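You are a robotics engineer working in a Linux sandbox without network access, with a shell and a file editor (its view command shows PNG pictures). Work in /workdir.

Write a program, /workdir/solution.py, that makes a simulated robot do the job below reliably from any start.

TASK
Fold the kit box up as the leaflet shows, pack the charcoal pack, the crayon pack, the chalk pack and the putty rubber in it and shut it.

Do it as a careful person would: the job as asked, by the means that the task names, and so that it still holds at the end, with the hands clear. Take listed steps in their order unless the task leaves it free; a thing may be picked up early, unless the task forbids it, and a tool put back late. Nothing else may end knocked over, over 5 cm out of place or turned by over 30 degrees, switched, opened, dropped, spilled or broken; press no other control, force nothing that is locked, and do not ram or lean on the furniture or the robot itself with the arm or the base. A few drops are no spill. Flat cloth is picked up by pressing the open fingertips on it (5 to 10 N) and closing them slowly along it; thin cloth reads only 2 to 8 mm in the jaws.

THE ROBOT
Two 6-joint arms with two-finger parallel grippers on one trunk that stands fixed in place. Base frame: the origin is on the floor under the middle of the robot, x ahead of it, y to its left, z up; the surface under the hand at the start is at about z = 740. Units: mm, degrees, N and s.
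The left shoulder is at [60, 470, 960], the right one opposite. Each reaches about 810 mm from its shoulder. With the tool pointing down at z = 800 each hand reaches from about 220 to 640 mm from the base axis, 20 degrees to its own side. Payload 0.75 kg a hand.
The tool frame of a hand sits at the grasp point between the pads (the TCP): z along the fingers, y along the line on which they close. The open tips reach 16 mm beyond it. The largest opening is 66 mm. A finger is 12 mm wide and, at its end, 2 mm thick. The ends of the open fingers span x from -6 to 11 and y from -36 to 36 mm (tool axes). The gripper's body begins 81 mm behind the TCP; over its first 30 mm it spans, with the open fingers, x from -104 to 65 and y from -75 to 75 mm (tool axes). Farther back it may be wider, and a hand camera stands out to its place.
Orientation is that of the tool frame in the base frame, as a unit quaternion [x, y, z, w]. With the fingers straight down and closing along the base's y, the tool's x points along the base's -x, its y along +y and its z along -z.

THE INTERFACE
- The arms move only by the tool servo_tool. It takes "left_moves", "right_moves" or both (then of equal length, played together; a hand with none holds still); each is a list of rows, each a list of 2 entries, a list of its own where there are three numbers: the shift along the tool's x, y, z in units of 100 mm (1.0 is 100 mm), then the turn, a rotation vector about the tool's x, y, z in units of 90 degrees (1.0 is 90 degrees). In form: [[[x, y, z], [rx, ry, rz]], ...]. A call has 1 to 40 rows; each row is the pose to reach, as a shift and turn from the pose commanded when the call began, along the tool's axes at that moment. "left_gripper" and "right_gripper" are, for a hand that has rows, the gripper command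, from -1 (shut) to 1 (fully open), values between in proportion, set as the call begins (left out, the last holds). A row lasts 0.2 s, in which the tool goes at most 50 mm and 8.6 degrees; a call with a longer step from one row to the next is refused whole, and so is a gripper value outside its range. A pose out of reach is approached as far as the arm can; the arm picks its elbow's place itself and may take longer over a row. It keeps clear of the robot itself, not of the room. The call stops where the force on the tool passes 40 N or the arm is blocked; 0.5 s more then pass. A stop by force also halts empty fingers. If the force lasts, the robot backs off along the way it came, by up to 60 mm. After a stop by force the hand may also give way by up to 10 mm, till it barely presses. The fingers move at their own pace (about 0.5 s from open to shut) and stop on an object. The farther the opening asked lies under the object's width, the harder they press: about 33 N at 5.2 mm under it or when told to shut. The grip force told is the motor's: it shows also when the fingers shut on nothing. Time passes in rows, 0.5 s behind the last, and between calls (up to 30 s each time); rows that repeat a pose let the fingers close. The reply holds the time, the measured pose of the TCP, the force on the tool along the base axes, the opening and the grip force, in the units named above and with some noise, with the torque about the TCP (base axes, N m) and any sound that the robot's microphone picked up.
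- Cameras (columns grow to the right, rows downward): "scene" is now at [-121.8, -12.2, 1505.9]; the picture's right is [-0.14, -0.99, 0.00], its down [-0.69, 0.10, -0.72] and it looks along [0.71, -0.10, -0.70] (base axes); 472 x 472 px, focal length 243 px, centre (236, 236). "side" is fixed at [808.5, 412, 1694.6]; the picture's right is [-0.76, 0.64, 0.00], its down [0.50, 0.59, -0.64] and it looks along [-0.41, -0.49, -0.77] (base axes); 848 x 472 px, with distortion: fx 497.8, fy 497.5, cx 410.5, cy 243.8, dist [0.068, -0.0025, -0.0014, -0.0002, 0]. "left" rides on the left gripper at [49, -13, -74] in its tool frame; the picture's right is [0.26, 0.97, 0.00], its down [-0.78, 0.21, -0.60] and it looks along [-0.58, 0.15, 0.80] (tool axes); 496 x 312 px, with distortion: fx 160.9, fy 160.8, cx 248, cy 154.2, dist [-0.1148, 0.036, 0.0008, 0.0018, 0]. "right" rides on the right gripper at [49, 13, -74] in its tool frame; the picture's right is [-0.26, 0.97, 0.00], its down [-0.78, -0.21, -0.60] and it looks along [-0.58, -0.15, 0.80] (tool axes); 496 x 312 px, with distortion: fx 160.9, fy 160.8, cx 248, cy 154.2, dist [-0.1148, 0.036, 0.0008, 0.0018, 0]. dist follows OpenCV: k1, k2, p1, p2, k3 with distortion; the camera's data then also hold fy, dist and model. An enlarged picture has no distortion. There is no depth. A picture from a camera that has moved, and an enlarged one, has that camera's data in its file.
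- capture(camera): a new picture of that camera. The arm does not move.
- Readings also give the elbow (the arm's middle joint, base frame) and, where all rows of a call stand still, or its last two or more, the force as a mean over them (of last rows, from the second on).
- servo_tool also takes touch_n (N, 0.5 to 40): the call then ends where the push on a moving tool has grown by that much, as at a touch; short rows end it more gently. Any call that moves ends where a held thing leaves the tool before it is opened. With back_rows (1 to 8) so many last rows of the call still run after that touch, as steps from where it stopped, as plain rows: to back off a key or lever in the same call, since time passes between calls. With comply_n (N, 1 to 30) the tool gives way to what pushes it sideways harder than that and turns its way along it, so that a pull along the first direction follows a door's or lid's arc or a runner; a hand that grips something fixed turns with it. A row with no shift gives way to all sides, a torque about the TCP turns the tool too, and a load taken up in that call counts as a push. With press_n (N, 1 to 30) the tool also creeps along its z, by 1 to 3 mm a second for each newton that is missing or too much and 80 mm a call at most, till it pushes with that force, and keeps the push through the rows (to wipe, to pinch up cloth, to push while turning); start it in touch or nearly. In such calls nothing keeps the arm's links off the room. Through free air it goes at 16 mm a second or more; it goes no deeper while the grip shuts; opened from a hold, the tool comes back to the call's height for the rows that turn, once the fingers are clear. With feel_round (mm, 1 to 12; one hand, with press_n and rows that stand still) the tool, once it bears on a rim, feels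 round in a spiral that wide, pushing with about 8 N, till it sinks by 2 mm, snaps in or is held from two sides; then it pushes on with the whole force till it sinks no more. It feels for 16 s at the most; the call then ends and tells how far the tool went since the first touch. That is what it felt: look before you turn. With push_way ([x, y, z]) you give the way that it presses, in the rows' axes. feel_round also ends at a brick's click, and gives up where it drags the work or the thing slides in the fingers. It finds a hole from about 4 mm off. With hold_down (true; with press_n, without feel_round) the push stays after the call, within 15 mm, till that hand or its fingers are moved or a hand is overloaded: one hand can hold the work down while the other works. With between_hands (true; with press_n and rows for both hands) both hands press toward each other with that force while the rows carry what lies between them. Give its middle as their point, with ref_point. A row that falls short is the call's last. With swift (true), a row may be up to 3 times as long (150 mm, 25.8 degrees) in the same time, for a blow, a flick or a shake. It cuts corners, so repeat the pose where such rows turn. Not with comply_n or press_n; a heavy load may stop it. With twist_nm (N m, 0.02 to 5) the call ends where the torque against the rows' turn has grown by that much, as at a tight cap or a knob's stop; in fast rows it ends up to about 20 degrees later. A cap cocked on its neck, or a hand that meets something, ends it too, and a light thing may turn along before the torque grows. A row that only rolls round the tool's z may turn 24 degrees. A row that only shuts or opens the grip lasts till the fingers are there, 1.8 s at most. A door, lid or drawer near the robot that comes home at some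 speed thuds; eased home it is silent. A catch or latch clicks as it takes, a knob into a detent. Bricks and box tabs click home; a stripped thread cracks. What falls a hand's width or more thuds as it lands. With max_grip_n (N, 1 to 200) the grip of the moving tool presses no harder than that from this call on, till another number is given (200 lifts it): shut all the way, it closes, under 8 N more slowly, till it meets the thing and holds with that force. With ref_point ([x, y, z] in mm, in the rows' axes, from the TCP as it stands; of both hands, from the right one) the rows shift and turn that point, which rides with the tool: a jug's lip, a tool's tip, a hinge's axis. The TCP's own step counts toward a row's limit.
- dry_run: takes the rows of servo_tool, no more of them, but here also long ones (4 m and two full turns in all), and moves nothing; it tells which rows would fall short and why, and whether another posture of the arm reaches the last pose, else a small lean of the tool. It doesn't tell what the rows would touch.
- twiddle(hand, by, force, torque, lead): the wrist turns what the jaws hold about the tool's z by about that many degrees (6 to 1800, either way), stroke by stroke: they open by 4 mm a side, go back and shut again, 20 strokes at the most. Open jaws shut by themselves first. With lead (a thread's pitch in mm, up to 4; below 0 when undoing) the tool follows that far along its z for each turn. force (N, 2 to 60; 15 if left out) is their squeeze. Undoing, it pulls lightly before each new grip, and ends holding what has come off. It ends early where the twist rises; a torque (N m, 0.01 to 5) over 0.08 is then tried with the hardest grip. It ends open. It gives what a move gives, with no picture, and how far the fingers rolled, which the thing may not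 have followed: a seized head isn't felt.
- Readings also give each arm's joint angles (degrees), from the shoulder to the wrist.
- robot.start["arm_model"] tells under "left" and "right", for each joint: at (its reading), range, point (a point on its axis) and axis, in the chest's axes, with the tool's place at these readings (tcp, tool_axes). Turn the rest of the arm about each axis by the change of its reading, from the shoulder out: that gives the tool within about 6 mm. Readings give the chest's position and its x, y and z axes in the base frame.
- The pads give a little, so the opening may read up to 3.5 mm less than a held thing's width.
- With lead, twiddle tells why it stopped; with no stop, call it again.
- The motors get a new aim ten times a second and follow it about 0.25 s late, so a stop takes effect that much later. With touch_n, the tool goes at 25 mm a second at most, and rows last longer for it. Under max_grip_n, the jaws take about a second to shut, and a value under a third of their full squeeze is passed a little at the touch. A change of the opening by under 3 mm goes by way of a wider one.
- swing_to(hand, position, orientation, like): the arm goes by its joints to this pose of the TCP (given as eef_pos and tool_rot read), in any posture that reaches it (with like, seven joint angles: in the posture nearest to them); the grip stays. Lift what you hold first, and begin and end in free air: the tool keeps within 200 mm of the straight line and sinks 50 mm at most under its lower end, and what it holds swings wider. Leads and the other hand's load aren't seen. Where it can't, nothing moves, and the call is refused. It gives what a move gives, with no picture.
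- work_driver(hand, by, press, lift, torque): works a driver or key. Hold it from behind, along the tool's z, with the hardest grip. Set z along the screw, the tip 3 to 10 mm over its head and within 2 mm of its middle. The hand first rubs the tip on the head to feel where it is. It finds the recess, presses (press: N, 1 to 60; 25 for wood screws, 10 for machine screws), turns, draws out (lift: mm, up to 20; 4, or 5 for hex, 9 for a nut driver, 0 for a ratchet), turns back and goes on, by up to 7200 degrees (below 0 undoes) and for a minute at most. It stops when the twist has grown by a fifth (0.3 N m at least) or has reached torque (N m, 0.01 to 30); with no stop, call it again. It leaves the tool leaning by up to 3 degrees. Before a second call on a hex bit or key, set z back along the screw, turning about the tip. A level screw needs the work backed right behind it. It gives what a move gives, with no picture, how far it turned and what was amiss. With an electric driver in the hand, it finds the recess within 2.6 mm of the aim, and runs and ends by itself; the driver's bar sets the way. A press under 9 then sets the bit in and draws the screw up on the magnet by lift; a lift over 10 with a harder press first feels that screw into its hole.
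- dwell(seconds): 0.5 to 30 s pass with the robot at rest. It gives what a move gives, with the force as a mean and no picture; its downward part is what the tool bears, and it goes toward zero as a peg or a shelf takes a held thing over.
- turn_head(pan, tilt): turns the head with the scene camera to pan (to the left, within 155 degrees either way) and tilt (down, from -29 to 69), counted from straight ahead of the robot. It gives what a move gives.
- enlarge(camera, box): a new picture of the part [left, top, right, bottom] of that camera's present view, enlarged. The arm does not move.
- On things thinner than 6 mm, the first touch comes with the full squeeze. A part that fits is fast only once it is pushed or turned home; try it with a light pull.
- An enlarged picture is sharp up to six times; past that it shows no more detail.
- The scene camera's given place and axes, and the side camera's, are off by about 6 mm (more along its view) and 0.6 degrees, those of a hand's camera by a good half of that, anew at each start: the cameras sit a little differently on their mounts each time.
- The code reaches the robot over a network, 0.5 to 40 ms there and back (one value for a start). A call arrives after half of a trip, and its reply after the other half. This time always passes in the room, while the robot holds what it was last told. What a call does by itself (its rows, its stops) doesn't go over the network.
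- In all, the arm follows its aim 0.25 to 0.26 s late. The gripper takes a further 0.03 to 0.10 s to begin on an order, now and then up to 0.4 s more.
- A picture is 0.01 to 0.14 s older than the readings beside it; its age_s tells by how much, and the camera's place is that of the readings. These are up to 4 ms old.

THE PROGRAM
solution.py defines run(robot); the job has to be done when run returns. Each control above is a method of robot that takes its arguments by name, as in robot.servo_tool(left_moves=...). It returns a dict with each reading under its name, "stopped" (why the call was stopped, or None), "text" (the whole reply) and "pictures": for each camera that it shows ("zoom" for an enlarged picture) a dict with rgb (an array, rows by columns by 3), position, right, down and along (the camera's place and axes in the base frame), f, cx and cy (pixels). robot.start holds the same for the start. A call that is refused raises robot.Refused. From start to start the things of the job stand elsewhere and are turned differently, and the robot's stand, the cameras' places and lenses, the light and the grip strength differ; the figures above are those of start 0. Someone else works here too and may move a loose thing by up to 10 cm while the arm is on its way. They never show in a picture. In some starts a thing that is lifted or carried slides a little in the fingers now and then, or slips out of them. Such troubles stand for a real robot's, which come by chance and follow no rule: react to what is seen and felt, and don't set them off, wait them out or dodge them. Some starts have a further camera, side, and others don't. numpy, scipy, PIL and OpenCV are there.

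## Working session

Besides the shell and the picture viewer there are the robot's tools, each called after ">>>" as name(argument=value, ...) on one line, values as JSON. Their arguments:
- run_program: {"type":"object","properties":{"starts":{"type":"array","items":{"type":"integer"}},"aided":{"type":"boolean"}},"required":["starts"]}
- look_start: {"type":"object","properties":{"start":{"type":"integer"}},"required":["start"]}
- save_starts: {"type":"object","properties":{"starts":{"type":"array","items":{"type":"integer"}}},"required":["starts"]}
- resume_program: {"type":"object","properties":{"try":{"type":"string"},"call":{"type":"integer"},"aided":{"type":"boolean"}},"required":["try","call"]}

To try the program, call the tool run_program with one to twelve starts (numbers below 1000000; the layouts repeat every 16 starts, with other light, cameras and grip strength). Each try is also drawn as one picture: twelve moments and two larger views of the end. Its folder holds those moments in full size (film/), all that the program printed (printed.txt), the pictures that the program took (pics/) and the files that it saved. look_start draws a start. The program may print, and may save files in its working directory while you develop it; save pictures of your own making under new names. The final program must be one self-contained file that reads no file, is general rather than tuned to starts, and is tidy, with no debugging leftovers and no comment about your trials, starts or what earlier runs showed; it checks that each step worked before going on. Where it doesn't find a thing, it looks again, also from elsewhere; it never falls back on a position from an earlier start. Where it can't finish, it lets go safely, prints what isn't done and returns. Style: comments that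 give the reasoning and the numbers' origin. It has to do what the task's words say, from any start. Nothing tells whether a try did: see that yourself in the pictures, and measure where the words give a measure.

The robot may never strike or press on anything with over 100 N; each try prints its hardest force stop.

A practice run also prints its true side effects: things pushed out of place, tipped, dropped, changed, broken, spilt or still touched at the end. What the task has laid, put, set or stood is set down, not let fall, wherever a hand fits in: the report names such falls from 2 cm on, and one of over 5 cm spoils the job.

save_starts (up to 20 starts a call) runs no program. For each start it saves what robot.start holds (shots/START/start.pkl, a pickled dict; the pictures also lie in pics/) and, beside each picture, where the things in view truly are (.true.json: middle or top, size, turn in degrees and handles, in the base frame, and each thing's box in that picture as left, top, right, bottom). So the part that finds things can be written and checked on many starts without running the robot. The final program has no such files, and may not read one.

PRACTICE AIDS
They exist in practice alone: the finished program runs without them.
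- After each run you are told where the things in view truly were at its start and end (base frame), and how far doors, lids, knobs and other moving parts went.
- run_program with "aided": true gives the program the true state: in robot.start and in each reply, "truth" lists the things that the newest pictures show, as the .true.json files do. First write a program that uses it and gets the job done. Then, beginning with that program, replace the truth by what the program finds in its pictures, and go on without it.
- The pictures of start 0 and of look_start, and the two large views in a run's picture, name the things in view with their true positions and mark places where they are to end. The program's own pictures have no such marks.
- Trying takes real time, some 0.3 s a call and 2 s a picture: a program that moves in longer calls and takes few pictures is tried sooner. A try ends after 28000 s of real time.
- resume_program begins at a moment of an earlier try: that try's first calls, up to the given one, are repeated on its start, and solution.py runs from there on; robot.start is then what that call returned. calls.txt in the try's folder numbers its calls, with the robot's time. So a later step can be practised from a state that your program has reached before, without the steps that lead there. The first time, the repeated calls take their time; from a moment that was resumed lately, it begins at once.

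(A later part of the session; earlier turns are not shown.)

```bash
cd /workdir; cat src/d_move.py src/e_job.py
```

```text
# ---------------------------------------------------------------------------------------------------- moving
OPEN = 66.
# A true pose of the TCP, with the force that the hand is to exert there.
Pose = namedtuple('Pose', 'p R push', defaults=[np.zeros(3)])
# A pack in a hand: spheres round it in the tool frame, its width between the pads, and the pose in which it was taken.
Load = namedtuple('Load', 'spheres width taken')


def tip_at(point, R, y=0., push=(0., 0., 0.)):
    """The pose that brings a fingertip (see fingertip) to a point."""
    return Pose(point - R @ fingertip(y), R, np.array(push, float))


def shifted(pose, by):
    """The pose moved by a vector, exerting no force."""
    return Pose(pose.p + by, pose.R)


def between(a, b, share):
    return Pose(a.p + share * (b.p - a.p), a.R @ turn(share * turn_of(a.R.T @ b.R)), a.push + share * (b.push - a.push))


def in_rows(start, way, shift, rotation):
    """Fills in a way (lists of one pose a hand) so that no row shifts or turns more than this, or adds over 6 N."""
    rows = [start]
    for station in way:
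        pairs = list(zip(rows[-1], station))
        count = int(np.ceil(max(max(1, np.linalg.norm(b.p - a.p) / shift, np.linalg.norm(b.push - a.push) / 6,
                                    np.linalg.norm(turn_of(a.R.T @ b.R)) / rotation) for a, b in pairs)))
        rows += [[between(a, b, (i + 1) / count) for a, b in pairs] for i in range(count)]
    return rows[1:]


class Hand:
    """One arm: what is read of it, where it is meant to be, and the command that brings it there."""

    def __init__(self, name, known):
        self.name, self.side, self.known = name, 1 if name == 'left' else -1, known
        self.opening = OPEN
        self.load = None
        self.play = np.zeros(6)          # which side of its friction band each joint was last driven to, -1 to 1

    def note(self, reply):
        self.read = arm_joints(self.side, np.array(reply[self.name + '_eef_pos'], float),
                               Rotation.from_quat(reply[self.name + '_tool_rot']).as_matrix())[0]
        self.width = reply[self.name + '_width']
        self.force = np.array(reply[self.name + '_ft_force'], float)

    @property
    def zero(self):
        return self.known.state[ARM_AT[self.name]:][:6]

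    @property
    def now(self):
        return Pose(*arm_chain(self.side, true_joints(self.side, self.read, self.zero))[:2])

    def restart(self):
        """Takes the arm's command to be where it stands, as at the start or after a stop."""
        self.aim, self.joints, self.play = self.now, self.read, np.zeros(6)
        self.sent = Pose(*arm_chain(self.side, self.read - joint_load(self.side, self.read)[0])[:2])
        self.adrift = True

    def command(self, pose):
        """The command for a true pose, ahead of it by what gravity, friction and the push take off the soft joints."""
        q = arm_joints(self.side, pose.p, pose.R)[0]
        _, _, axes, at = arm_chain(self.side, q)
        sag, friction = joint_load(self.side, q)
        q = q - self.zero - FLEX * sag
        self.play = np.clip(self.play + (q - self.joints) / .15, -1, 1)
        self.aim, self.joints = pose, q
        torque = np.sum(axes * np.cross(pose.p - at, pose.push), 1) / 1000
        return Pose(*arm_chain(self.side, q - sag + self.play * friction + torque / STIFFNESS)[:2])

    def margin(self, pose):
        return arm_joints(self.side, pose.p, pose.R)[1]

    def in_reach(self, pose):
        """The pose itself if the arm gets there with a little to spare, or else one close by."""
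        wrist = pose.p - WRIST_TO_TCP * pose.R[:, 2] - shoulder(self.side)
        q = arm_joints(self.side, pose.p - max(0, np.linalg.norm(wrist) - 594) * unit(wrist), pose.R)[0]
        return Pose(*arm_chain(self.side, np.clip(q, *JOINT_RANGE.T))[:2])

    def backed(self, pose):
        """The pose from which the hand comes down on the work and to which it withdraws: its tips clear the walls."""
        return self.in_reach(shifted(pose, 70 * UP - 15 * pose.R[:, 2]))

    def spheres(self, pose=None, opening=None):
        pose = pose or self.now
        centres, radii = hand_spheres(self.side, pose.p, pose.R, self.opening if opening is None else opening)
        if self.load is None:
            return centres, radii
        return np.vstack([centres, pose.p + self.load.spheres[0] @ pose.R.T]), np.r_[radii, self.load.spheres[1]]


class Rig:
    """Both arms, and what they must keep clear of."""

    def __init__(self, robot):
        self.robot, self.known = robot, Estimate()
        self.hands = Hand('left', self.known), Hand('right', self.known)
        self.leaflet = None              # a point of its foot, and the way from there into it
        self.table = PLATE[0], -800, 800             # its near, right and left edges
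        self.packs = {}                  # those that lie where they were last seen, by name
        self.stowed = {}                 # place and yaw in box axes of those that are in the box
        self.box_found = False
        self.clicks = 0
        for hand in self.hands:
            hand.note(robot.start)
            hand.restart()

    def call(self, control, **arguments):
        try:
            reply = getattr(self.robot, control)(**arguments)
        except self.robot.Refused as refusal:
            if control == 'servo_tool':
                for hand in self.hands:
                    hand.restart()
            raise Trouble('refused: %s' % refusal)
        self.clicks += sum(line.count('click') for line in reply['text'].split('\n') if line.startswith('heard'))
        if 'left_eef_pos' in reply:
            for hand in self.hands:
                hand.note(reply)
        return reply

    def other(self, hand):
        return self.hands[hand is self.hands[0]]

    def move(self, hand, way, opening=None, step=20., **options):
        """Moves a hand along straight lines through the poses, by step mm a row, and returns the last reply."""
        if opening is not None:
            hand.opening = opening
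            options[hand.name + '_gripper'] = float(np.clip(2 * opening / OPEN - 1, -1, 1))
        return self.move_together([hand], [[pose] for pose in way], step, **options)

    def move_together(self, hands, way, step=20., go_on=3, **options):
        """Like move, but each station of the way holds a pose for each of the hands."""
        poses = in_rows([hand.aim for hand in hands], way, step, 7.5)
        for i, hand in enumerate(hands):
            if min(hand.margin(row[i]) for row in poses) < min(-2, hand.margin(hand.aim) - 1):
                raise Trouble('a pose is out of reach')
        commands = in_rows([hand.sent for hand in hands], [[hand.command(pose) for hand, pose in zip(hands, row)]
                                                           for row in poses], 49, 8.5)     # the limits for a row
        for first in range(0, len(commands), 40):
            part = commands[first:first + 40]
            for i, hand in enumerate(hands):
                p, R, _ = hand.sent
                options[hand.name + '_moves'] = [
                    [((row[i].p - p) @ R / 100).tolist(), (turn_of(R.T @ row[i].R) / 90).tolist()] for row in part]
            reply = self.call('servo_tool', **options)
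            for hand, pose in zip(hands, part[-1]):
                hand.sent = pose
            if reply['stopped'] or 'as far as the arm can' in reply['text']:
                for hand in self.hands:
                    hand.restart()
                # Card that touches both fingers in passing counts as a held thing to the robot.
                if 'left the tool' in str(reply['stopped']) and go_on and hands[0].load is None:
                    done = np.argmin([np.linalg.norm(row[0].p - hands[0].aim.p) for row in poses])
                    return self.move_together(hands, poses[done:], step, go_on - 1, **options)
                raise Trouble(reply['stopped'] or 'a pose was not reached')
        return reply

    def grip(self, hand, opening, force=200):
        return self.move(hand, [hand.aim] * 4, opening, max_grip_n=force)

    def wait(self, seconds):
        return self.call('dwell', seconds=float(seconds))

    def room(self, spheres, box=None, touched=()):
        """Least gap from a hand to the table, the robot's plate, the leaflet and what else it is not to touch."""
        centres, radii = spheres
        fingers = 2 * len(FINGER)
        # The robot checks its commands against the plate, and they lie up to 10 mm beside the hand and 30 below it.
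        gaps = [np.min(centres[fingers:, 2] - radii[fingers:]) - TABLE,
                np.min(np.maximum(centres[:, 0] - PLATE[0] - 10, centres[:, 2] - PLATE[1] - 30) - radii)]
        gaps += [np.min(pack.gaps(spheres)) for name, pack in self.packs.items() if name not in touched]
        # A fingertip that is to slide on the table must not miss its edge.
        gaps += [tip[0] - self.table[0] - 8 for tip in centres[:fingers:len(FINGER)] if tip[2] < TABLE + 12]
        if self.box_found:
            card = (box or self.known.box).gaps(spheres)
            card[[name in touched for name in NAMES], :fingers] = np.inf
            gaps.append(np.min(card))
        return min(*gaps, self.leaflet_gap(spheres))

    def leaflet_gap(self, spheres):
        """The leaflet is 420 mm wide and 300 mm high, and leans back by about a quarter of its height."""
        if self.leaflet is None:
            return np.inf
        foot, into = self.leaflet
        off = spheres[0] - foot
        return np.min(np.max([.25 * off[:, 2] - off @ into, off[:, 2] - 300,
                              np.abs(off @ np.cross(UP, into)) - 220], 0) - spheres[1])

    def clearance(self, hand, pose, opening=None):
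        """Least gap from a hand at this pose to anything, the other arm included."""
        spheres = hand.spheres(pose, opening)
        return min(self.room(spheres), gap_between(spheres, self.other(hand).spheres()))

    def clearances(self, hand, pose, opening):
        """Gaps to the things, to the other arm, and from the fingertips to 14 mm over the table."""
        spheres = hand.spheres(pose, opening)
        return np.array([self.room(spheres), gap_between(spheres, self.other(hand).spheres()), pose.p[2] - TABLE - 30])

    def route(self, hand, goal, height):
        """Poses to the goal, evenly by the joints, at this height over the table at least."""
        raised = [hand.in_reach(shifted(pose, max(0, TABLE + height - pose.p[2]) * UP)) for pose in (hand.aim, goal)]
        joints = [arm_joints(hand.side, pose.p, pose.R)[0] for pose in [hand.aim, *raised, goal]]
        poses = []
        for a, b in zip(joints, joints[1:]):
            fine = [Pose(*arm_chain(hand.side, a + (b - a) * k)[:2]) for k in np.linspace(0, 1, 9)]
            count = int(np.ceil(8 * max(max(np.linalg.norm(d.p - c.p) / 42, np.linalg.norm(turn_of(c.R.T @ d.R)) / 7.4)
                                        for c, d in zip(fine, fine[1:])) - .05))
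            poses += [Pose(*arm_chain(hand.side, a + (b - a) * (i + 1) / count)[:2]) for i in range(count)]
        return poses[:-1] + [goal]

    def travel(self, hand, goal, opening=None, height=0):
        """Goes through free air to a pose, by the lowest way that is clear."""
        wide = max(hand.opening, opening or 0)
        ends = np.array([self.clearances(hand, pose, wide) for pose in (hand.aim, goal)])
        if ends[1, 1] < 0:
            raise NoWay('the other hand is in the way')
        need = np.minimum(ends.min(0), 20) - 3
        for over in (height, 100, 140, 190, 260, 330):
            poses = self.route(hand, goal, max(over, height))
            if all(np.all(self.clearances(hand, pose, wide) >= need) for pose in poses):
                break
        else:
            raise NoWay('no clear way for the %s hand' % hand.name)
        self.move(hand, poses, opening, step=45)
        if hand.adrift and self.clearance(hand, goal) > 40 and goal.p[2] > TABLE + 100:
            self.anchor(hand)

    def anchor(self, hand):
        """Rows are relative to the last command, so an unknown one is replaced here by an absolute one."""
        try:
            self.call('swing_to', hand=hand.name, position=hand.sent.p.tolist(),
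                      orientation=Rotation.from_matrix(hand.sent.R).as_quat().tolist(),
                      like=np.insert(hand.read, 2, 0).tolist())
            hand.adrift = False
        except Trouble:
            pass

    def park(self, hand):
        """Beside the table's middle and high up, where the hand hides nothing from the scene camera."""
        q = arm_joints(hand.side, np.array([280., 540. * hand.side, 1030.]), about_y(180))[0]
        goal = Pose(*arm_chain(hand.side, np.r_[q[:5], np.clip(hand.joints[5], -120, 120)])[:2])
        if hand.adrift or np.linalg.norm(hand.aim.p - goal.p) > 20:
            self.travel(hand, goal)

    def park_both(self):
        try:
            self.park(self.hands[0])
        except NoWay:
            pass
        for hand in self.hands[::-1]:
            self.park(hand)



# ---------------------------------------------------------------------------------------------------- folding
CARD_TOP = 2 * HALF
HOLD = 18.                                           # N with which one hand holds the card down for the other
SLACK = 54.                                          # opening of a hand that folds with one finger
# A way for one hand to do something: poses to be checked, each with the box as it will be then, and their maker.
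Plan = namedtuple('Plan', 'hand stations opening cost make', defaults=[None])


def held_for(angle):
    """A crease that is held for 8 s springs back to 0.63 of the angle, less 5 degrees."""
    return (angle + 5) / .63


def rest_after(held):
    return .63 * held - 5


def leaning(hand, point, leans, swings=(0,), headings=(0, 90, 180, 270)):
    """Orientations that lean toward the hand's shoulder or swing from there, each with a small cost."""
    for lean, swing, heading in product(leans, swings, headings):
        if lean or not swing:
            away = about_z(swing) @ unit((point - shoulder(hand.side)) * [1, 1, 0])
            yield tool_frame(away * sind(lean) - UP * cosd(lean), np.cross(UP, away)) @ about_z(heading), lean / 15


def shut_tip(point, R, push=(0., 0., 0.)):
    """The pose that brings the lowest corner of the shut fingers' end (11 by 4 mm) down on a point."""
    return tip_at(point + (5.5 * abs(R[2, 0]) + 2 * abs(R[2, 1])) * UP, R, 0, push)


def against(point, normal, R, y=0., force=0., clear=0.):
    """The pose in which the foremost corner of a fingertip (or of both, if y is 0) pushes a point along the normal."""
    lead = 2 * abs(normal @ R[:, 1]) if y == 0 else 2 * max(0, np.sign(y) * normal @ R[:, 1])
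    return tip_at(point - (5.5 * abs(normal @ R[:, 0]) + lead + clear) * normal, R, y, force * normal)


def tilted(toward, tilt, flip):
    """Fingers that point down and by this angle toward a level direction, and close along it."""
    return tool_frame(toward * sind(tilt) - UP * cosd(tilt), flip * (toward * cosd(tilt) + UP * sind(tilt)))


def along_table(rows, stage):
    """The values at a fractional row number."""
    return [np.interp(stage, range(len(rows)), column) for column in zip(*rows)]


class Handler(Watcher):
    """Chooses hands and postures, and has one hand hold the box while the other works on it."""
    failures = 0                         # of the present step; the more, the more another posture is left to chance

    def ranked(self, plans, touched):
        """The plans within reach as (worth, plan, spheres), those with most room to joint limits and things first."""
        found = []
        for plan in plans:
            if all(plan.hand.margin(pose) > 0 for pose, _ in plan.stations):
                joints, margins = zip(*(arm_joints(plan.hand.side, pose.p, pose.R) for pose, _ in plan.stations))
                spheres = [plan.hand.spheres(pose, plan.opening) for pose, _ in plan.stations]
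                room = min(self.room(each, box, touched) for each, (_, box) in zip(spheres, plan.stations))
                if room > -4 and np.all(np.abs(np.diff(joints, axis=0)) < 120):      # no joint passes its end between them
                    chance = self.dice.normal(0, min(self.failures, 3))
                    found.append((min(*margins, 10) + min(room, 15) - plan.cost + chance, plan, spheres))
        if not found:
            raise NoPlan('no hand can get there')
        return sorted(found, key=lambda entry: -entry[0])

    def best(self, plans, touched=()):
        return self.ranked(plans, touched)[0][1]

    def best_pair(self, strokes, touched, holds, pressed):
        """The stroke for one hand and the hold for the other that have most room, also to each other."""
        strokes, holds, best = self.ranked(strokes, touched), self.ranked(holds, pressed), (-np.inf,)
        for (worth, stroke, spheres), (more, hold, fixed) in product(strokes[:60], holds):
            if hold.hand is not stroke.hand and worth + more + 20 > best[0]:
                gap = gap_between([np.concatenate(part) for part in zip(*spheres)], fixed[0])
                if gap > 2 and worth + more + min(gap, 20) > best[0]:
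                    best = worth + more + min(gap, 20), stroke, hold
        if len(best) == 1:
            raise NoPlan('the two hands cannot get there together')
        return best[1:]

    def holds(self, panel, spots, boxes):
        """Ways to press a shut hand on a panel at one of the spots (u, v, cost), while the box passes these states."""
        for hand, (u, v, cost) in product(self.hands, spots):
            point = boxes[0].on(panel, u, v) + HALF * UP
            for R, more in leaning(hand, point, (0, 20, 35, 45), (0, 35, -35)):
                yield Plan(hand, [(shut_tip(point, R), box) for box in boxes], 0, cost + more)

    def make_room(self, plan):
        """Parks the other hand unless it is well clear of a plan for one hand."""
        hand, other = plan.hand, self.other(plan.hand)
        poses = [pose for pose, _ in plan.stations]
        if min(gap_between(hand.spheres(pose), other.spheres()) for pose in poses + [hand.backed(poses[0])]) < 90:
            self.park(other)

    def bring(self, goals):
        """Takes hands to their goals (hand, pose, opening) in the order that is free, or else parks one first."""
        waiting = list(goals)
        for attempt in range(6):
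            for goal in waiting:
                try:
                    self.travel(*goal)
                except NoWay:
                    continue
                waiting = [other for other in waiting if other is not goal]
                break
            else:
                in_the_way = self.other(waiting[attempt % len(waiting)][0])
                self.park(in_the_way)
                waiting = [goal for goal in goals if goal[0] is in_the_way or any(goal is other for other in waiting)]
            if not waiting:
                return
        raise NoWay("the hands are in each other's way")

    def arrive(self, *goals):
        """Brings hands over the poses (hand, pose, opening) at which they are to touch the box."""
        self.bring([(hand, hand.backed(pose), opening) for hand, pose, opening in goals])
        self.confirm(goals[0][0])

    def held_move(self, hand, hold, way, opening=None, step=10., **options):
        """Moves a hand while the other presses on the card and takes up most of the sideways push."""
        if opening is not None:
            hand.opening = opening
            options[hand.name + '_gripper'] = float(np.clip(2 * opening / OPEN - 1, -1, 1))
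        return self.move_together([hand, self.other(hand)], [
            [pose, hold._replace(push=-HOLD * UP - .6 * pose.push * [1, 1, 0])] for pose in way], step, **options)

    def take_places(self, stroke, hold, first):
        """Brings the holding hand down on the card and the other to the first pose of its stroke."""
        spot = hold.stations[0][0]
        self.arrive((hold.hand, spot, 0), (stroke.hand, first, stroke.opening))
        self.move_together([stroke.hand, hold.hand], [[shifted(first, 8 * UP), shifted(spot, 8 * UP)], [first, spot]], 18)
        self.held_move(stroke.hand, spot, [first])
        return spot

    def let_go(self):
        self.move_together(self.hands, [[shifted(hand.aim, 0) for hand in self.hands],
                                        [hand.backed(hand.aim) for hand in self.hands]], 25)

    def plan_drag(self, box, goal):
        """For each hand the poses in which it slides its end of the box to the goal."""
        stages, ways = [box.toward(goal, k) for k in np.linspace(0, 1, 4)], []
        for hand in self.hands:
            along = (200, 300)
            if hand.side * box.way(0, -1)[1] > 0:
                along = (-130, -60) if box.angles['front'] < 8 else (-40, 10)
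            plans = [Plan(hand, [(shut_tip(b.at(u, v, CARD_TOP), about_z(b.yaw - stages[1].yaw) @ R), b) for b in stages],
                          0, cost + abs(u) / 25 + (v in (-60, 200)))
                     for u, v in product((-55, 0, 55), along) for R, cost in leaning(hand, stages[1].at(u, v), (0, 15, 30))
                     if all(np.min(self.packs[name].gaps((box.at(u, v)[None], 18))) > 0 for name in self.stowed)]
            ways.append([pose for pose, _ in self.best(plans, ['base', 'front', 'lid', *self.stowed]).stations])
        return ways

    def drag(self, goal):
        """Slides the box to a place under one shut hand at each end; fingers hold better on card than card on table."""
        ways = self.plan_drag(self.known.box, goal)
        self.arrive(*((hand, way[0], 0) for hand, way in zip(self.hands, ways)))
        rows = list(zip(*ways))
        self.move_together(self.hands, [[shifted(pose, 8 * UP) for pose in rows[0]], rows[0]], step=15)
        pulls = [6 * unit(way[-1].p - way[0].p + 1e-6) * min(1, np.linalg.norm(way[-1].p - way[0].p) / 10) for way in ways]
        self.move_together(self.hands, [[pose._replace(push=-15 * UP) for pose in rows[0]]] + [
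            [pose._replace(push=pull - 15 * UP) for pose, pull in zip(row, pulls)] for row in rows], step=14)
        for _ in range(2):               # the soft arms lag behind
            pulls = [pull + (pose.p - hand.now.p) * [1, 1, 0] for pull, pose, hand in zip(pulls, rows[-1], self.hands)]
            self.move_together(self.hands, [[pose._replace(push=pull - 15 * UP) for pose, pull in zip(rows[-1], pulls)]] * 2)
        self.let_go()
        self.known.place_box(*goal.origin[:2], goal.yaw, 15)
```

```bash
cd /workdir; cat tools/dev.py tools/x1.py; cat src/d2_look.py
```

```text
# ---- development only
import pickle, time, os, sys, glob, traceback
np.set_printoptions(precision=1, suppress=True, linewidth=200)
TRUE_NAMES = {'side+': 'right side', 'side-': 'left side', 'front ear+': 'right front ear', 'front ear-': 'left front ear',
              'back ear+': 'right back ear', 'back ear-': 'left back ear', 'front': 'front wall', 'top': 'wall top',
              'inner': 'inner wall', 'back': 'back wall', 'lid': 'lid', 'wing+': 'right lid wing', 'wing-': 'left lid wing', 'flap': 'lid flap'}
FIX = False
PEEK = False


def enc(o):
    if isinstance(o, (Pose, Load)): return ('@nt', type(o).__name__, [enc(x) for x in o])
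    if isinstance(o, Hand): return ('@o', 'Hand', enc({k: v for k, v in o.__dict__.items() if k != 'known'}))
    if isinstance(o, View): return ('@o', 'View', enc({k: v for k, v in o.__dict__.items() if k not in ('rgb', 'colours', 'source')}))
    if isinstance(o, Estimate): return ('@o', 'Estimate', dict(state=o.state, cov=o.cov, built=(None, None)))
    if isinstance(o, (Pack, Box)): return ('@o', type(o).__name__, o.__dict__)
    if type(o) is dict: return {k: enc(v) for k, v in o.items()}
    if type(o) in (list, tuple): return type(o)(enc(v) for v in o)
    return o


def dec(o):
    if type(o) is tuple and len(o) == 3 and isinstance(o[0], str) and o[0] == '@nt': return globals()[o[1]](*[dec(x) for x in o[2]])
    if type(o) is tuple and len(o) == 3 and isinstance(o[0], str) and o[0] == '@o':
        c = globals()[o[1]]; x = c.__new__(c); x.__dict__.update(dec(o[2])); return x
    if type(o) is dict: return {k: dec(v) for k, v in o.items()}
    if type(o) in (list, tuple): return type(o)(dec(v) for v in o)
    return o


def pack_view(v):
    return (v.camera, dict({k: x for k, x in v.source.items() if k != 'rgb'}, png=cv2.imencode('.png', v.source['rgb'])[1]), v.joints, v.spheres, v.tint)


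def unpack_view(r):
    return View(r[0], dict(r[1], rgb=cv2.imdecode(r[1]['png'], 1)), r[2], r[3], r[4])


class Dev(Job):
    def __init__(s, robot, resume=None):
        s.n = 0; s.truth = {}; s.t = 0; s.marks = {}; s.side = None; s.grasp = {}
        super().__init__(robot) if not resume else None
        if resume:
            run, mark = resume
            d = pickle.load(open(f'/workdir/runs/{run}/marks.pkl', 'rb'))
            s.marks = {k: v for k, v in d.items() if k <= mark}
            s.__dict__.update(dec(pickle.loads(d[mark]))); s.robot = robot; s.n = mark; s.step = None
            for h in s.hands: h.known = s.known
        else:
            s.heed(robot.start)
            c = robot.start.get('pictures', {}).get('side')
            if c: s.side = dict({k: np.array(v) for k, v in c.items() if k != 'rgb'}, shape=c['rgb'].shape[:2])
        s.t0 = time.time()

    def mark(s, text=''):
        s.marks[s.n] = pickle.dumps(enc({k: v for k, v in s.__dict__.items() if k not in ('robot', 'marks', 't0', 'step')}))
        pickle.dump(s.marks, open('marks.pkl', 'wb'))
        print(f'== {s.n} t={s.t:.0f} real={time.time()-s.t0:.0f} {text}')

    def heed(s, r):
        s.t = r.get('t', s.t); s.grasp = {k: r.get(k + '_grasp_force', s.grasp.get(k)) for k in ('left', 'right')}
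        for t in r.get('truth') or []: s.truth[t['name']] = dict(t, n=s.n)
        extra = [l for l in r['text'].split('\n') if not l.startswith(('t:', 'left_', 'right_', 'chest', 'head', 'stops so')) and 'joints allow' not in l and l.strip()]
        if extra and s.n and not r.get('pictures') and not r.get('stopped'): print('TEXT', s.n, extra)
        if r.get('stopped'): print('STOP', s.n, r['stopped'], [f.name + ':%d' % f.lineno for f in traceback.extract_stack()[-7:-2]])

    def call(s, control, **kw):
        s.n += 1
        try: r = super().call(control, **kw)
        except Trouble as e:
            print('REFUSED', s.n, control, str(e)[:150]); raise
        s.heed(r); return r

    def view_of(s, camera, picture):
        v = super().view_of(camera, picture); v.n = s.n; v.source = picture; return v

    def record(s, kind, views, **more):
        pickle.dump(dict(n=s.n, truth=dict(s.truth), views=[pack_view(v) for v in views], first=views[0].n, **more), open(f'{kind}{s.n:04d}.pkl', 'wb'))

    def update(s, views, reaches, guesses=None):
        before = s.known.state.copy(), s.known.cov.copy()
        ok = super().update(views, reaches, guesses)
        s.record('look', views, state=before[0], cov=before[1], reaches=reaches, guesses=guesses, after=s.known.state.copy(), ok=ok)
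        s.compare('look' if ok else 'LOOK FAILED', views[0].n - 1, ok); return ok

    def true_angle(s, name):
        t = s.truth.get('kit box ' + TRUE_NAMES[name]); return t and (t['now'], t['n'])

    def compare(s, text, since=0, ok=True):
        b = s.known.box; t = s.truth.get('kit box'); out = f'[{s.n}] {text} {b.origin[:2].round()} {b.yaw:.0f}'
        if t:
            out += f" err {(b.origin - t['centre'])[:2]} {wrap(b.yaw - t['yaw']):.1f}" + (f" TILT {t['tilt']}" if t['tilt'] else '')
        last = s.__dict__.setdefault('last_angles', {})
        for k in CREASES:
            a = s.true_angle(k); a = a[0] if a and a[1] >= since else None; e = b.angles[k]
            if a is None:
                if abs(e - last.get(k, 0)) > 2.5: out += f' | {k} {e:.0f}/?'; last[k] = e
            elif abs(e - a) > 3 or abs(a - last.get(k, 0)) > 2:
                out += f' | {k} {e:.0f}/{a:.0f}'; last[k] = a
                if FIX and ok and abs(e - a) > (3 if abs(a) < 12 and 'ear' not in k else 7): s.known.set_crease(k, a, 2); out += ' FIX'
        print(out)

    def confirm(s, hand):
        fit, got = s.known.fit, []
        def spy(views, *a):
            r = fit(views, *a); got.append((views, r)); return r
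        s.known.fit = spy
        try: super().confirm(hand)
        except Trouble:
            s.record('confirm', got[0][0], state=s.known.state.copy(), cov=s.known.cov.copy()); raise
        finally:
            del s.known.fit
            if got:
                state, _, wanted, fitting = got[0][1]
                moved = np.linalg.norm(box_of(state).edges()[0] - s.known.box.edges()[0], axis=1).max()
                print(f'[{s.n}] confirm {moved:.1f}', *['%d/%d' % (f[fitting].sum(), f[wanted].sum()) for f in (ALONG, ~ALONG)])

    def pack_error(s, p):
        t = s.truth.get(p.name)
        return f"{p.name[:4]} {p.origin[:2].round()}" + (f" err {(p.origin - t['centre'])[:2]} {wrap(p.yaw - t['yaw'], 180):.0f} z {t['centre'][2]} tilt {t['tilt']}" + ('' if t['n'] > s.n - 3 else ' old') if t else '')

    def measure(s, hand, pack):
        try:
            found = super().measure(hand, pack); print(f'[{s.n}] measure', s.pack_error(found)); return found
        except Trouble:
            print(f'[{s.n}] MEASURE FAILED', s.pack_error(pack)); raise
        finally:
            s.record('pack', [s.last_view[hand.name]], state=s.known.state.copy(), pack=enc(pack))

    def calibrate(s):
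        super().calibrate()
        print('table', s.table, 'leaflet', s.leaflet and (s.leaflet[0][:2], s.leaflet[1][:2] * 57), *[s.pack_error(p) for p in s.packs.values()], sep='\n  ')

    def drag(s, goal):
        print(f'drag to {goal.origin[:2]} {goal.yaw:.0f}'); super().drag(goal)

    def take(s, steps):
        s.mark(', '.join(step.name for step in steps)); return super().take(steps)

    def withdraw(s):
        print(f'[{s.n}] withdraw'); s.peek(s.known.box.at(0, 50), 260); super().withdraw()

    def peek(s, point, half=90):
        c = s.side
        try:
            if c is None: return s.close_up(np.array([point - half, point + half]))
            d = point - c['position']; z = d @ c['along']; u = c['cx'] + c['f'] * (d @ c['right']) / z; v = c['cy'] + c['f'] * (d @ c['down']) / z
            k = c['f'] * half / z; H, W = c['shape']
            s.call('enlarge', camera='side', box=[int(max(0, u - k * W / H)), int(max(0, v - k)), int(min(W, u + k * W / H)), int(min(H, v + k))])
        except Trouble: pass

    def trace(s, hand, text, name=None, picture=False):
        b = s.known.box; now = hand.now; extra = ''
        if picture or PEEK:
            s.peek(now.p)
            for k in ([name] if isinstance(name, str) else name or []):
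                a = s.true_angle(k); extra += f' {k}={a[0]:.0f}' if a and a[1] == s.n else ''
            t = s.truth.get('kit box')
            if t and t['n'] == s.n and t['tilt']: extra += f" tilt {t['tilt']}"
        print(f'[{s.n}] {hand.name[0]} {text}: e', ((now.p - hand.aim.p) @ b.axes).round(), 'F', (hand.force @ b.axes).round(), f'w {hand.width:.0f}' + extra)


def quiet(f):
    """keeps the reply short: the print-out goes to a file"""
    def run(robot):
        out = sys.stdout; sys.stdout = open('trace.txt', 'w', buffering=1)
        try: f(robot)
        except BaseException:
            tb = traceback.format_exc(); print(tb); sys.stdout = out; print(tb[-100:])
        sys.stdout = out
    return run
FIX = True
LIMIT_S = 1700

@quiet
def run(robot):
    d = Dev(robot)
    advance = d.advance
    Dev.advance = lambda s: s.t < LIMIT_S and advance()
    d.work(); d.mark('end')
# ---------------------------------------------------------------------------------------------------- looking
class Watcher(Rig):
    """Keeps the estimate of the box and of the arms' calibration up to date."""

    def __init__(self, robot):
        super().__init__(robot)
        self.dice = np.random.default_rng(0)
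        self.tints = {}                  # the card's colour in each camera
        self.last_view = {hand.name: self.view_of(hand.name, robot.start['pictures'][hand.name]) for hand in self.hands}

    def view_of(self, camera, picture):
        spheres = [np.concatenate(part) for part in zip(*(hand.spheres() for hand in self.hands))]
        joints = None if camera == 'scene' else self.hands[camera == 'right'].read
        return View(camera, picture, joints, spheres, self.tints.get(camera))

    def picture(self, camera):
        self.last_view[camera] = self.view_of(camera, self.call('capture', camera=camera)['pictures'][camera])
        return self.last_view[camera]

    def close_up(self, points):
        """An enlarged scene picture of the part that holds these points."""
        whole = self.last_view['scene']
        pixels = whole.pixels(whole.pose(self.known.state), points)
        half = min(np.ptp(pixels, axis=0).max() / 2 + 6, whole.size.min() / 2)
        middle = np.clip((pixels.min(0) + pixels.max(0)) / 2, half, whole.size - half)
        reply = self.call('enlarge', camera='scene', box=[int(n) for n in np.r_[middle - half, middle + half]])
        return self.view_of('scene', reply['pictures']['zoom'])

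    def viewpoints(self, hand, targets, count):
        """Poses, drawn at random, from which the hand's camera looks at one of the targets."""
        view = self.last_view[hand.name]
        p, R = arm_chain(hand.side, view.joints)[:2]
        eye, axes = (view.told[0] - p) @ R, R.T @ view.told[1]
        poses = []
        for _ in range(40 * count):
            R = turn(np.r_[self.dice.normal(0, 17, 2), 0]) @ about_z(self.dice.uniform(0, 360)) @ about_y(170)
            # The fingers fill the picture's lower middle, so the target is put above them.
            sight = axes @ unit([self.dice.uniform(-.3, .3), -.15, 1]) * self.dice.uniform(190, 290)
            pose = Pose(targets[self.dice.integers(len(targets))] - R @ (eye + sight), R)
            if pose.p[2] > TABLE + 85 and hand.margin(pose) > 6 and self.clearance(hand, pose) > 45:
                poses.append(pose)
                if len(poses) == count:
                    break
        return poses

    def survey(self, hand, targets, count, views):
        """Adds hand camera pictures to the views, taken from where they tell most that is not known yet."""
        information = np.linalg.inv(self.known.cov) + sum(self.known.promise(view) for view in views)
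        options = []
        for pose in self.viewpoints(hand, targets, 16 + 4 * count):
            joints = arm_joints(hand.side, pose.p, pose.R)[0]
            view = self.last_view[hand.name].moved(joints - hand.zero, [np.concatenate(part) for part in zip(
                hand.spheres(pose), self.other(hand).spheres())])
            options.append((pose, joints, self.known.promise(view)))
        while options and count:
            worth = [np.linalg.slogdet(information + gain)[1] - np.abs(joints - hand.joints).max() / 150
                     for _, joints, gain in options]
            pose, _, gain = options.pop(int(np.argmax(worth)))
            try:
                self.travel(hand, pose, OPEN, height=85)
            except NoWay:
                continue
            information, count = information + gain, count - 1
            views.append(self.picture(hand.name))

    def update(self, views, reaches, guesses=None):
        """Corrects the estimate by the views, if much of the outline, lengthwise and across, is where the fit puts it."""
        first = None
        if guesses is not None:
            first = self.known.scan(views, self.known.fit(views, (20, 12, 8))[0], guesses)
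            # A crease that is far from where it was meant to be must not be drawn back there.
            for i, name in enumerate(CREASES, CREASE_AT):
                if abs(first[i] - self.known.state[i]) > 2 * np.sqrt(self.known.cov[i, i]) + 3:
                    self.known.set_crease(name, first[i], 8)
        state, cov, wanted, fitting = self.known.fit(views, reaches, first)
        if not all(np.sum(facing[fitting]) > max(8, .4 * np.sum(facing[wanted])) for facing in (ALONG, ~ALONG)):
            return False
        self.known.state, self.known.cov = state, cov
        return True

    def overview(self):
        """Finds the box anywhere on the table, and the packs that the scene camera sees, with the arms out of the way."""
        self.park_both()
        for tilt in (55, 45, 65):
            self.call('turn_head', pan=0, tilt=tilt)
            view = self.picture('scene')
            pose, box = view.pose(self.known.state), self.known.box
            yaws = box.yaw + np.arange(-48, 49, 3) if self.box_found else np.arange(-180, 180, 3)
            cover, *place = find_box(view, pose, box, yaws)
            if cover > .5:
                self.known.place_box(*place)
                self.box_found = True
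                self.table, self.leaflet = find_table(view, pose), find_leaflet(view, pose) or self.leaflet
                self.note_packs(view, [name for name in PACKS if name not in self.stowed])
                return view
        raise Trouble('the box is not to be seen')

    def note_packs(self, view, names):
        """Enters those of the packs that a view shows elsewhere than they were thought to be, and tells which it shows."""
        kinds = table_map(view, view.pose(self.known.state), 9)
        found = {name: find_pack(kinds, name, self.table) for name in names}
        for name, pack in found.items():
            if pack and (name not in self.packs or np.linalg.norm((pack.origin - self.packs[name].origin)[:2]) > 25):
                self.packs[name] = self.laid(pack)
        return [name for name in names if found[name]]

    def laid(self, pack):
        """The pack at the height of what it lies on."""
        on_card = np.isfinite(self.known.box.first_hit(pack.origin + 12 * UP, -UP[None])[0])
        return Pack(pack.name, np.r_[pack.origin[:2], TABLE + 2 * HALF * on_card], pack.yaw)

    def calibrate(self):
        """The flat blank is a known pattern: views of it give the joints' zeros and the cameras' places."""
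        self.overview()
        box = self.known.box
        views = [self.close_up(box.edges()[0])]
        for hand in self.hands:
            self.survey(hand, [box.at(u, v) for u in (-70, 70) for v in (-120, 0, 150, 300)], 6, views)
            self.park(hand)
        if not self.update(views, (40, 30, 20, 12, 8, 5, 3)):
            raise Trouble('the pictures do not fit the blank')
        self.tints = {camera: np.median([view.tint for view in views if view.camera == camera], 0)
                      for camera in {view.camera for view in views}}
        self.packs = {}
        self.look()

    def look(self, guesses=()):
        """Measures where the box is and how its creases stand; if the pictures do not fit, with more of them."""
        for count in (1, 2, 3):
            self.overview()
            box = self.known.box
            views = [self.close_up(box.edges()[0])]
            doubt = np.diag(self.known.cov)[CREASE_AT:]
            targets = [box.at(0, 0), box.at(0, 200)] + [box.crease(name)[0] for name, d in zip(CREASES, doubt) if d > 9]
            for hand in self.hands:
                self.survey(hand, targets, count, views)
            if self.update(views, (12, 8, 5, 3), guesses):
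                box = self.known.box
                self.packs.update({name: Pack(name, box.at(*place), box.yaw + yaw) for name, (place, yaw) in self.stowed.items()})
                return views
            for name in CREASES:
                self.known.loosen(CREASE_AT + CREASES.index(name), 4)
        raise Trouble('the pictures do not fit the box')

    def confirm(self, hand):
        """Before a hand comes down: nobody has moved the box since the last look."""
        before = self.known.box
        views = [self.close_up(before.edges()[0]), self.picture(hand.name)]
        state, _, wanted, fitting = self.known.fit(views, (6, 4, 3))
        moved = np.linalg.norm(box_of(state).edges()[0] - before.edges()[0], axis=1).max()
        if moved > 6 or any(np.sum(facing[fitting]) < .3 * np.sum(facing[wanted]) - 3 for facing in (ALONG, ~ALONG)):
            raise Trouble('the box has been moved')
```

```bash
cd /workdir; grep -n "^==\|rolled\|pinched\|worked down\|pressed\|lift 4\|squared\|: stopped\|force" runs/072_start400/trace.txt | sed 's/front ear/fe/g; s/back ear/be/g; s/side/s/g; s/  */ /g; s/\[ /[/g; s/\.0\b//g' | cut -c1-260 | head -120
```

```text
11:== 40 t=78 real=81 move the charcoal pack
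16:== 53 t=98 real=103 move the crayon pack
21:== 66 t=118 real=124 crack s-, crack s+
25:== 84 t=161 real=179 crack s-, crack s+
30:== 109 t=211 real=232 fold s-, crack s+
34:== 130 t=267 real=296 fold s-, crack s+
38:== 154 t=320 real=364 crack s+
42:== 176 t=367 real=413 fold s+
46:== 199 t=418 real=461 fold be-, fold fe-, fold be+, fold fe+
50:== 222 t=465 real=509 fold fe-, fold be+, fold fe+
54:== 245 t=512 real=556 fold be+, fold fe+
58:== 268 t=555 real=598 fold fe+
62:== 291 t=602 real=642 square the ss
64:[299] r squared: e [5. -2. 0.] F [10. 12. 2.] w 0 s+=92 s-=92
65:[300] l squared: e [-4. -3. 0.] F [-15. 8. -4.] w 0 s+=92 s-=92
67:== 311 t=642 real=679 crack inner
71:== 333 t=683 real=735 raise the front
74:[343] l lift 4: e [-1. 2. 2.] F [4. -5. 2.] w 54 front=81 top=7 inner=14 fe+=88 fe-=89 s+=86 s-=87
76:== 354 t=730 real=797 roll the front
79:[365] l rolled: e [-1. -3. -1.] F [6. -6. 5.] w 37 front=89 top=96 inner=40
80:[368] l pinched: e [-1. 2. 5.] F [1. 1. -0.] w 9 front=90 top=70 inner=110
81:[377] l worked down: e [3. -4. -5.] F [-0. 2. 9.] w 10 front=90 top=69 inner=109
83:== 391 t=798 real=881 square the ss
85:[398] r squared: e [4. -1. -1.] F [14. 14. 3.] w 0 s+=92 s-=92
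86:[399] l squared: e [-5. -3. 0.] F [-15. 8. -4.] w 0 s+=92 s-=92
88:== 410 t=831 real=916 roll the front
90:STOP 417 stopped in row 23 (left hand): the force on the tool passed its limit at 40 N (the readings are from after the stop); the commanded pose is now the measured one ['take:2171', 'roll:2052', 'roll_front:1603', 'held_move:1278', 'move_together:893']
91:roll the front: stopped in row 23 (left hand): the force on the tool passed its limit at 40 N (the readings are from after the stop); the commanded pose is now the measured one
94:== 436 t=875 real=966 square the ss
96:[443] r squared: e [3. -1. 0.] F [13. 12. 4.] w 0 s+=92 s-=92
97:[444] l squared: e [-4. -4. -1.] F [-15. 9. -4.] w 0 s+=92 s-=92
99:== 455 t=907 real=1002 roll the front
101:STOP 462 stopped in row 24 (left hand): the force on the tool passed its limit at 40 N (the readings are from after the stop); the commanded pose is now the measured one ['take:2171', 'roll:2052', 'roll_front:1603', 'held_move:1278', 'move_together:893']
102:roll the front: stopped in row 24 (left hand): the force on the tool passed its limit at 40 N (the readings are from after the stop); the commanded pose is now the measured one
105:== 481 t=958 real=1061 square the ss
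107:[488] r squared: e [7. -3. -1.] F [13. 11. 2.] w 0 s+=92 s-=92
108:[489] l squared: e [-5. -3. 0.] F [-16. 13. -5.] w 0 s+=92 s-=92
110:== 500 t=992 real=1098 roll the front
112:STOP 507 stopped in row 24 (left hand): the force on the tool passed its limit at 40 N (the readings are from after the stop); the commanded pose is now the measured one ['take:2171', 'roll:2052', 'roll_front:1603', 'held_move:1278', 'move_together:893']
113:roll the front: stopped in row 24 (left hand): the force on the tool passed its limit at 40 N (the readings are from after the stop); the commanded pose is now the measured one
116:== 526 t=1042 real=1153 square the ss
118:[533] r squared: e [6. -1. -0.] F [12. 10. 3.] w 0 s+=92 s-=92
119:[534] l squared: e [-5. -3. -1.] F [-14. 9. -5.] w 0 s+=92 s-=92
121:== 545 t=1075 real=1193 roll the front
123:STOP 552 stopped in row 23 (left hand): the force on the tool passed its limit at 40 N (the readings are from after the stop); the commanded pose is now the measured one ['take:2171', 'roll:2052', 'roll_front:1603', 'held_move:1278', 'move_together:893']
124:roll the front: stopped in row 23 (left hand): the force on the tool passed its limit at 40 N (the readings are from after the stop); the commanded pose is now the measured one
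127:== 571 t=1123 real=1256 square the ss
129:[578] r squared: e [4. -1. -1.] F [10. 8. 2.] w 0 s+=92 s-=92
130:[579] l squared: e [-4. -2. 0.] F [-13. 8. -4.] w 0 s+=92 s-=92
132:== 590 t=1156 real=1296 roll the front
134:STOP 597 stopped in row 23 (left hand): the force on the tool passed its limit at 40 N (the readings are from after the stop); the commanded pose is now the measured one ['take:2171', 'roll:2052', 'roll_front:1603', 'held_move:1278', 'move_together:893']
135:roll the front: stopped in row 23 (left hand): the force on the tool passed its limit at 40 N (the readings are from after the stop); the commanded pose is now the measured one
138:== 616 t=1206 real=1354 square the ss
140:[623] r squared: e [5. -1. -1.] F [13. 8. 3.] w 0 s+=92 s-=92
141:[624] l squared: e [-6. -4. -0.] F [-16. 11. -4.] w 0 s+=92 s-=92
143:== 635 t=1242 real=1392 roll the front
145:STOP 642 stopped in row 24 (left hand): the force on the tool passed its limit at 40 N (the readings are from after the stop); the commanded pose is now the measured one ['take:2171', 'roll:2052', 'roll_front:1603', 'held_move:1278', 'move_together:893']
146:roll the front: stopped in row 24 (left hand): the force on the tool passed its limit at 40 N (the readings are from after the stop); the commanded pose is now the measured one
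149:== 661 t=1286 real=1437 square the ss
151:== 663 t=1293 real=1441 end
```

```bash
cd /workdir; for s in 401 403 405 406 407 413 414; do echo "#### $s"; grep "rolled\|pinched\|worked down\|pressed\|lift 4\|^STOP\|TEXT" runs/072_start$s/trace.txt | sed 's/front ear/fe/g; s/back ear/be/g; s/side/s/g; s/  */ /g; s/\[ /[/g; s/\.0\b//g; s/the force on the tool passed.*measured one//; s/stopped in//' | cut -c1-130 | head -16; done
```

```text
#### 401
[463] l lift 4: e [-0. 2. 1.] F [8. -6. 0.] w 54 front=83 top=6 inner=12 fe+=89 fe-=89 s+=89 s-=85
STOP 482  row 3 (left hand): the held thing left the tool; the commanded pose is now the measured one ['take:2171', 'roll:2052', '
STOP 484  row 3 (left hand): the held thing left the tool; the commanded pose is now the measured one ['take:2171', 'roll:2052', '
[486] l rolled: e [1. -1. -1.] F [7. -6. 6.] w 37 front=88 top=97 inner=38
[489] l pinched: e [-0. 1. 3.] F [-0. 1. -4.] w 9 front=90 top=70 inner=110
[498] l worked down: e [0. -3. -2.] F [-1. 0. 12.] w 11 front=90 top=70 inner=108
[519] l pressed: e [-1. 0. -0.] F [-4. 4. 29.] w 30 front=90 top=70 inner=107
[536] l pressed: e [-0. -0. -0.] F [-0. -1. 23.] w 30 front=90 top=70 inner=107
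[553] l pressed: e [-1. -1. -0.] F [-10. 10. 31.] w 30 front=90 top=71 inner=106
[573] l rolled: e [2. -4. -6.] F [9. -8. 2.] w 37 front=90 top=70 inner=107
[576] l pinched: e [-4. 2. 3.] F [-11. 11. 0.] w 10 front=90 top=69 inner=111
[585] l worked down: e [2. -2. -3.] F [3. -2. 11.] w 10 front=90 top=70 inner=109
[604] l pressed: e [-1. -1. -0.] F [-4. 4. 29.] w 30 front=90 top=70 inner=108
[622] l pressed: e [-0. 1. -0.] F [3. -3. 24.] w 30 front=90 top=70 inner=108
[638] l pressed: e [-2. -1. -0.] F [-6. 5. 31.] w 30 front=90 top=70 inner=107
[658] l rolled: e [1. -3. -3.] F [8. -8. 4.] w 37 front=86 top=64 inner=78
#### 403
[502] r lift 4: e [1. 3. 0.] F [-5. -6. 3.] w 54 front=80 top=7 inner=18 fe+=88 fe-=89 s+=85 s-=88
[523] r rolled: e [1. -2. -1.] F [-7. -9. 6.] w 37 front=90 top=98 inner=32
[526] r pinched: e [3. 0. 6.] F [9. 9. 1.] w 9 front=90 top=70 inner=110
[535] r worked down: e [-0. -3. -4.] F [-1. -1. 9.] w 11 front=90 top=70 inner=108
STOP 573  row 23 (right hand):  ['take:2171', 'roll:2052', 'roll_front:1603', 'held_move:1278', 'move_together:893']
STOP 619  row 3 (right hand):  ['take:2171', 'roll:2052', 'roll_front:1603', 'held_move:1278', 'move_together:893']
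STOP 666  row 3 (right hand):  ['take:2171', 'roll:2052', 'roll_front:1603', 'held_move:1278', 'move_together:893']
[714] r rolled: e [2. 9. 33.] F [-18. -14. 30.] w 37 front=78 top=68 inner=44
STOP 715  row 3 (right hand):  ['roll:2052', 'roll_front:1605', 'pinch_front:1623', 'held_move:1278', 'move_together:893']
STOP 760  row 23 (right hand):  ['take:2171', 'roll:2052', 'roll_front:1603', 'held_move:1278', 'move_together:893']
STOP 803  row 23 (right hand):  ['take:2171', 'roll:2052', 'roll_front:1603', 'held_move:1278', 'move_together:893']
#### 405
[378] l lift 4: e [-0. 3. 1.] F [6. -4. 2.] w 54 front=83 top=7 inner=13 fe+=89 fe-=88 s+=88 s-=85
STOP 398  row 3 (left hand): the held thing left the tool; the commanded pose is now the measured one ['take:2171', 'roll:2052', '
[400] l rolled: e [1. -2. -2.] F [6. -4. 5.] w 40 front=90 top=97 inner=39
[403] l pinched: e [1. 2. 1.] F [-8. 10. 0.] w 10 front=90 top=69 inner=111
TEXT 410 ['heard: click, click']
STOP 411  row 4 (left hand): the held thing left the tool; the commanded pose is now the measured one ['roll:2052', 'roll_front:16
[413] l worked down: e [3. -4. -5.] F [8. -7. 5.] w 10 front=90 top=83 inner=97
[434] l pressed: e [0. 1. -1.] F [-2. 2. 24.] w 30 front=90 top=90 inner=89
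STOP 563  row 21 (left hand):  ['take:2171', 'fold:2022', 'sweep:1434', 'held_move:1278', 'move_together:893']
[698] r pinched: e [-2. 0. -0.] F [3. 2. 4.] w 2 back=0 lid=-0
#### 406
[479] l lift 4: e [-1. 2. 2.] F [4. -3. 0.] w 54 front=80 top=6 inner=18 fe+=88 fe-=88 s+=87 s-=85
[500] l rolled: e [-1. -2. 1.] F [9. -5. 7.] w 37 front=91 top=54 inner=80
[503] l pinched: e [-3. -0. 4.] F [-11. 6. -1.] w 9 front=90 top=59 inner=120
[512] l worked down: e [3. -2. -6.] F [2. 0. 7.] w 10 front=90 top=58 inner=120
STOP 550  row 22 (left hand):  ['take:2171', 'roll:2052', 'roll_front:1603', 'held_move:1278', 'move_together:893']
STOP 594  row 23 (left hand):  ['take:2171', 'roll:2052', 'roll_front:1603', 'held_move:1278', 'move_together:893']
STOP 639  row 24 (left hand):  ['take:2171', 'roll:2052', 'roll_front:1603', 'held_move:1278', 'move_together:893']
STOP 684  row 24 (left hand):  ['take:2171', 'roll:2052', 'roll_front:1603', 'held_move:1278', 'move_together:893']
STOP 729  row 24 (left hand):  ['take:2171', 'roll:2052', 'roll_front:1603', 'held_move:1278', 'move_together:893']
STOP 774  row 24 (left hand):  ['take:2171', 'roll:2052', 'roll_front:1603', 'held_move:1278', 'move_together:893']
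#### 407
[402] l lift 4: e [0. 2. 0.] F [6. -4. 4.] w 54 front=81 top=7 inner=16 fe+=89 fe-=88 s+=87 s-=85
[423] l rolled: e [-0. -3. -2.] F [4. -2. 5.] w 38 front=88 top=86 inner=50
[426] l pinched: e [-3. -0. 5.] F [-10. 7. 1.] w 9 front=90 top=69 inner=111
[435] l worked down: e [1. -4. -3.] F [-1. -1. 12.] w 11 front=90 top=70 inner=108
STOP 473  row 24 (left hand):  ['take:2171', 'roll:2052', 'roll_front:1603', 'held_move:1278', 'move_together:893']
STOP 518  row 24 (left hand):  ['take:2171', 'roll:2052', 'roll_front:1603', 'held_move:1278', 'move_together:893']
STOP 563  row 23 (left hand):  ['take:2171', 'roll:2052', 'roll_front:1603', 'held_move:1278', 'move_together:893']
STOP 608  row 24 (left hand):  ['take:2171', 'roll:2052', 'roll_front:1603', 'held_move:1278', 'move_together:893']
STOP 653  row 23 (left hand):  ['take:2171', 'roll:2052', 'roll_front:1603', 'held_move:1278', 'move_together:893']
#### 413
[420] l lift 4: e [-0. 3. 0.] F [5. -4. 3.] w 54 front=83 top=7 inner=13 fe+=89 fe-=89 s+=85 s-=86
[441] l rolled: e [-2. -2. 2.] F [7. -9. 9.] w 37 front=91 top=52 inner=81
[444] l pinched: e [3. 5. -3.] F [-10. 16. -8.] w 26 front=90 top=28 inner=126 tilt 1
[453] l worked down: e [5. -1. -8.] F [-2. 2. 6.] w 23 front=90 top=35 inner=125
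STOP 491  row 24 (left hand):  ['take:2171', 'roll:2052', 'roll_front:1603', 'held_move:1278', 'move_together:893']
STOP 536  row 23 (left hand):  ['take:2171', 'roll:2052', 'roll_front:1603', 'held_move:1278', 'move_together:893']
STOP 581  row 23 (left hand):  ['take:2171', 'roll:2052', 'roll_front:1603', 'held_move:1278', 'move_together:893']
STOP 626  row 23 (left hand):  ['take:2171', 'roll:2052', 'roll_front:1603', 'held_move:1278', 'move_together:893']
STOP 671  row 24 (left hand):  ['take:2171', 'roll:2052', 'roll_front:1603', 'held_move:1278', 'move_together:893']
STOP 716  row 23 (left hand):  ['take:2171', 'roll:2052', 'roll_front:1603', 'held_move:1278', 'move_together:893']
#### 414
STOP 108  row 10 (left hand): the held thing left the tool; the commanded pose is now the measured one ['take:2385', 'take:2171', 
[411] l lift 4: e [-1. 3. 1.] F [4. -2. -1.] w 54 front=82 top=7 inner=12 fe+=89 fe-=89 s+=86 s-=86
[432] l rolled: e [-1. -1. 2.] F [8. -4. 7.] w 37 front=90 top=64 inner=69
[435] l pinched: e [-3. 0. 5.] F [-11. 6. 1.] w 9 front=90 top=67 inner=113
STOP 440  row 3 (left hand): the held thing left the tool; the commanded pose is now the measured one ['roll:2052', 'roll_front:16
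[445] l worked down: e [4. 2. -8.] F [-1. 3. 10.] w 10 front=90 top=62 inner=118
STOP 485  row 24 (left hand):  ['take:2171', 'roll:2052', 'roll_front:1603', 'held_move:1278', 'move_together:893']
STOP 529  row 23 (left hand):  ['take:2171', 'roll:2052', 'roll_front:1603', 'held_move:1278', 'move_together:893']
STOP 574  row 24 (left hand):  ['take:2171', 'roll:2052', 'roll_front:1603', 'held_move:1278', 'move_together:893']
STOP 618  row 24 (left hand):  ['take:2171', 'roll:2052', 'roll_front:1603', 'held_move:1278', 'move_together:893']
STOP 663  row 24 (left hand):  ['take:2171', 'roll:2052', 'roll_front:1603', 'held_move:1278', 'move_together:893']
STOP 708  row 24 (left hand):  ['take:2171', 'roll:2052', 'roll_front:1603', 'held_move:1278', 'move_together:893']
```

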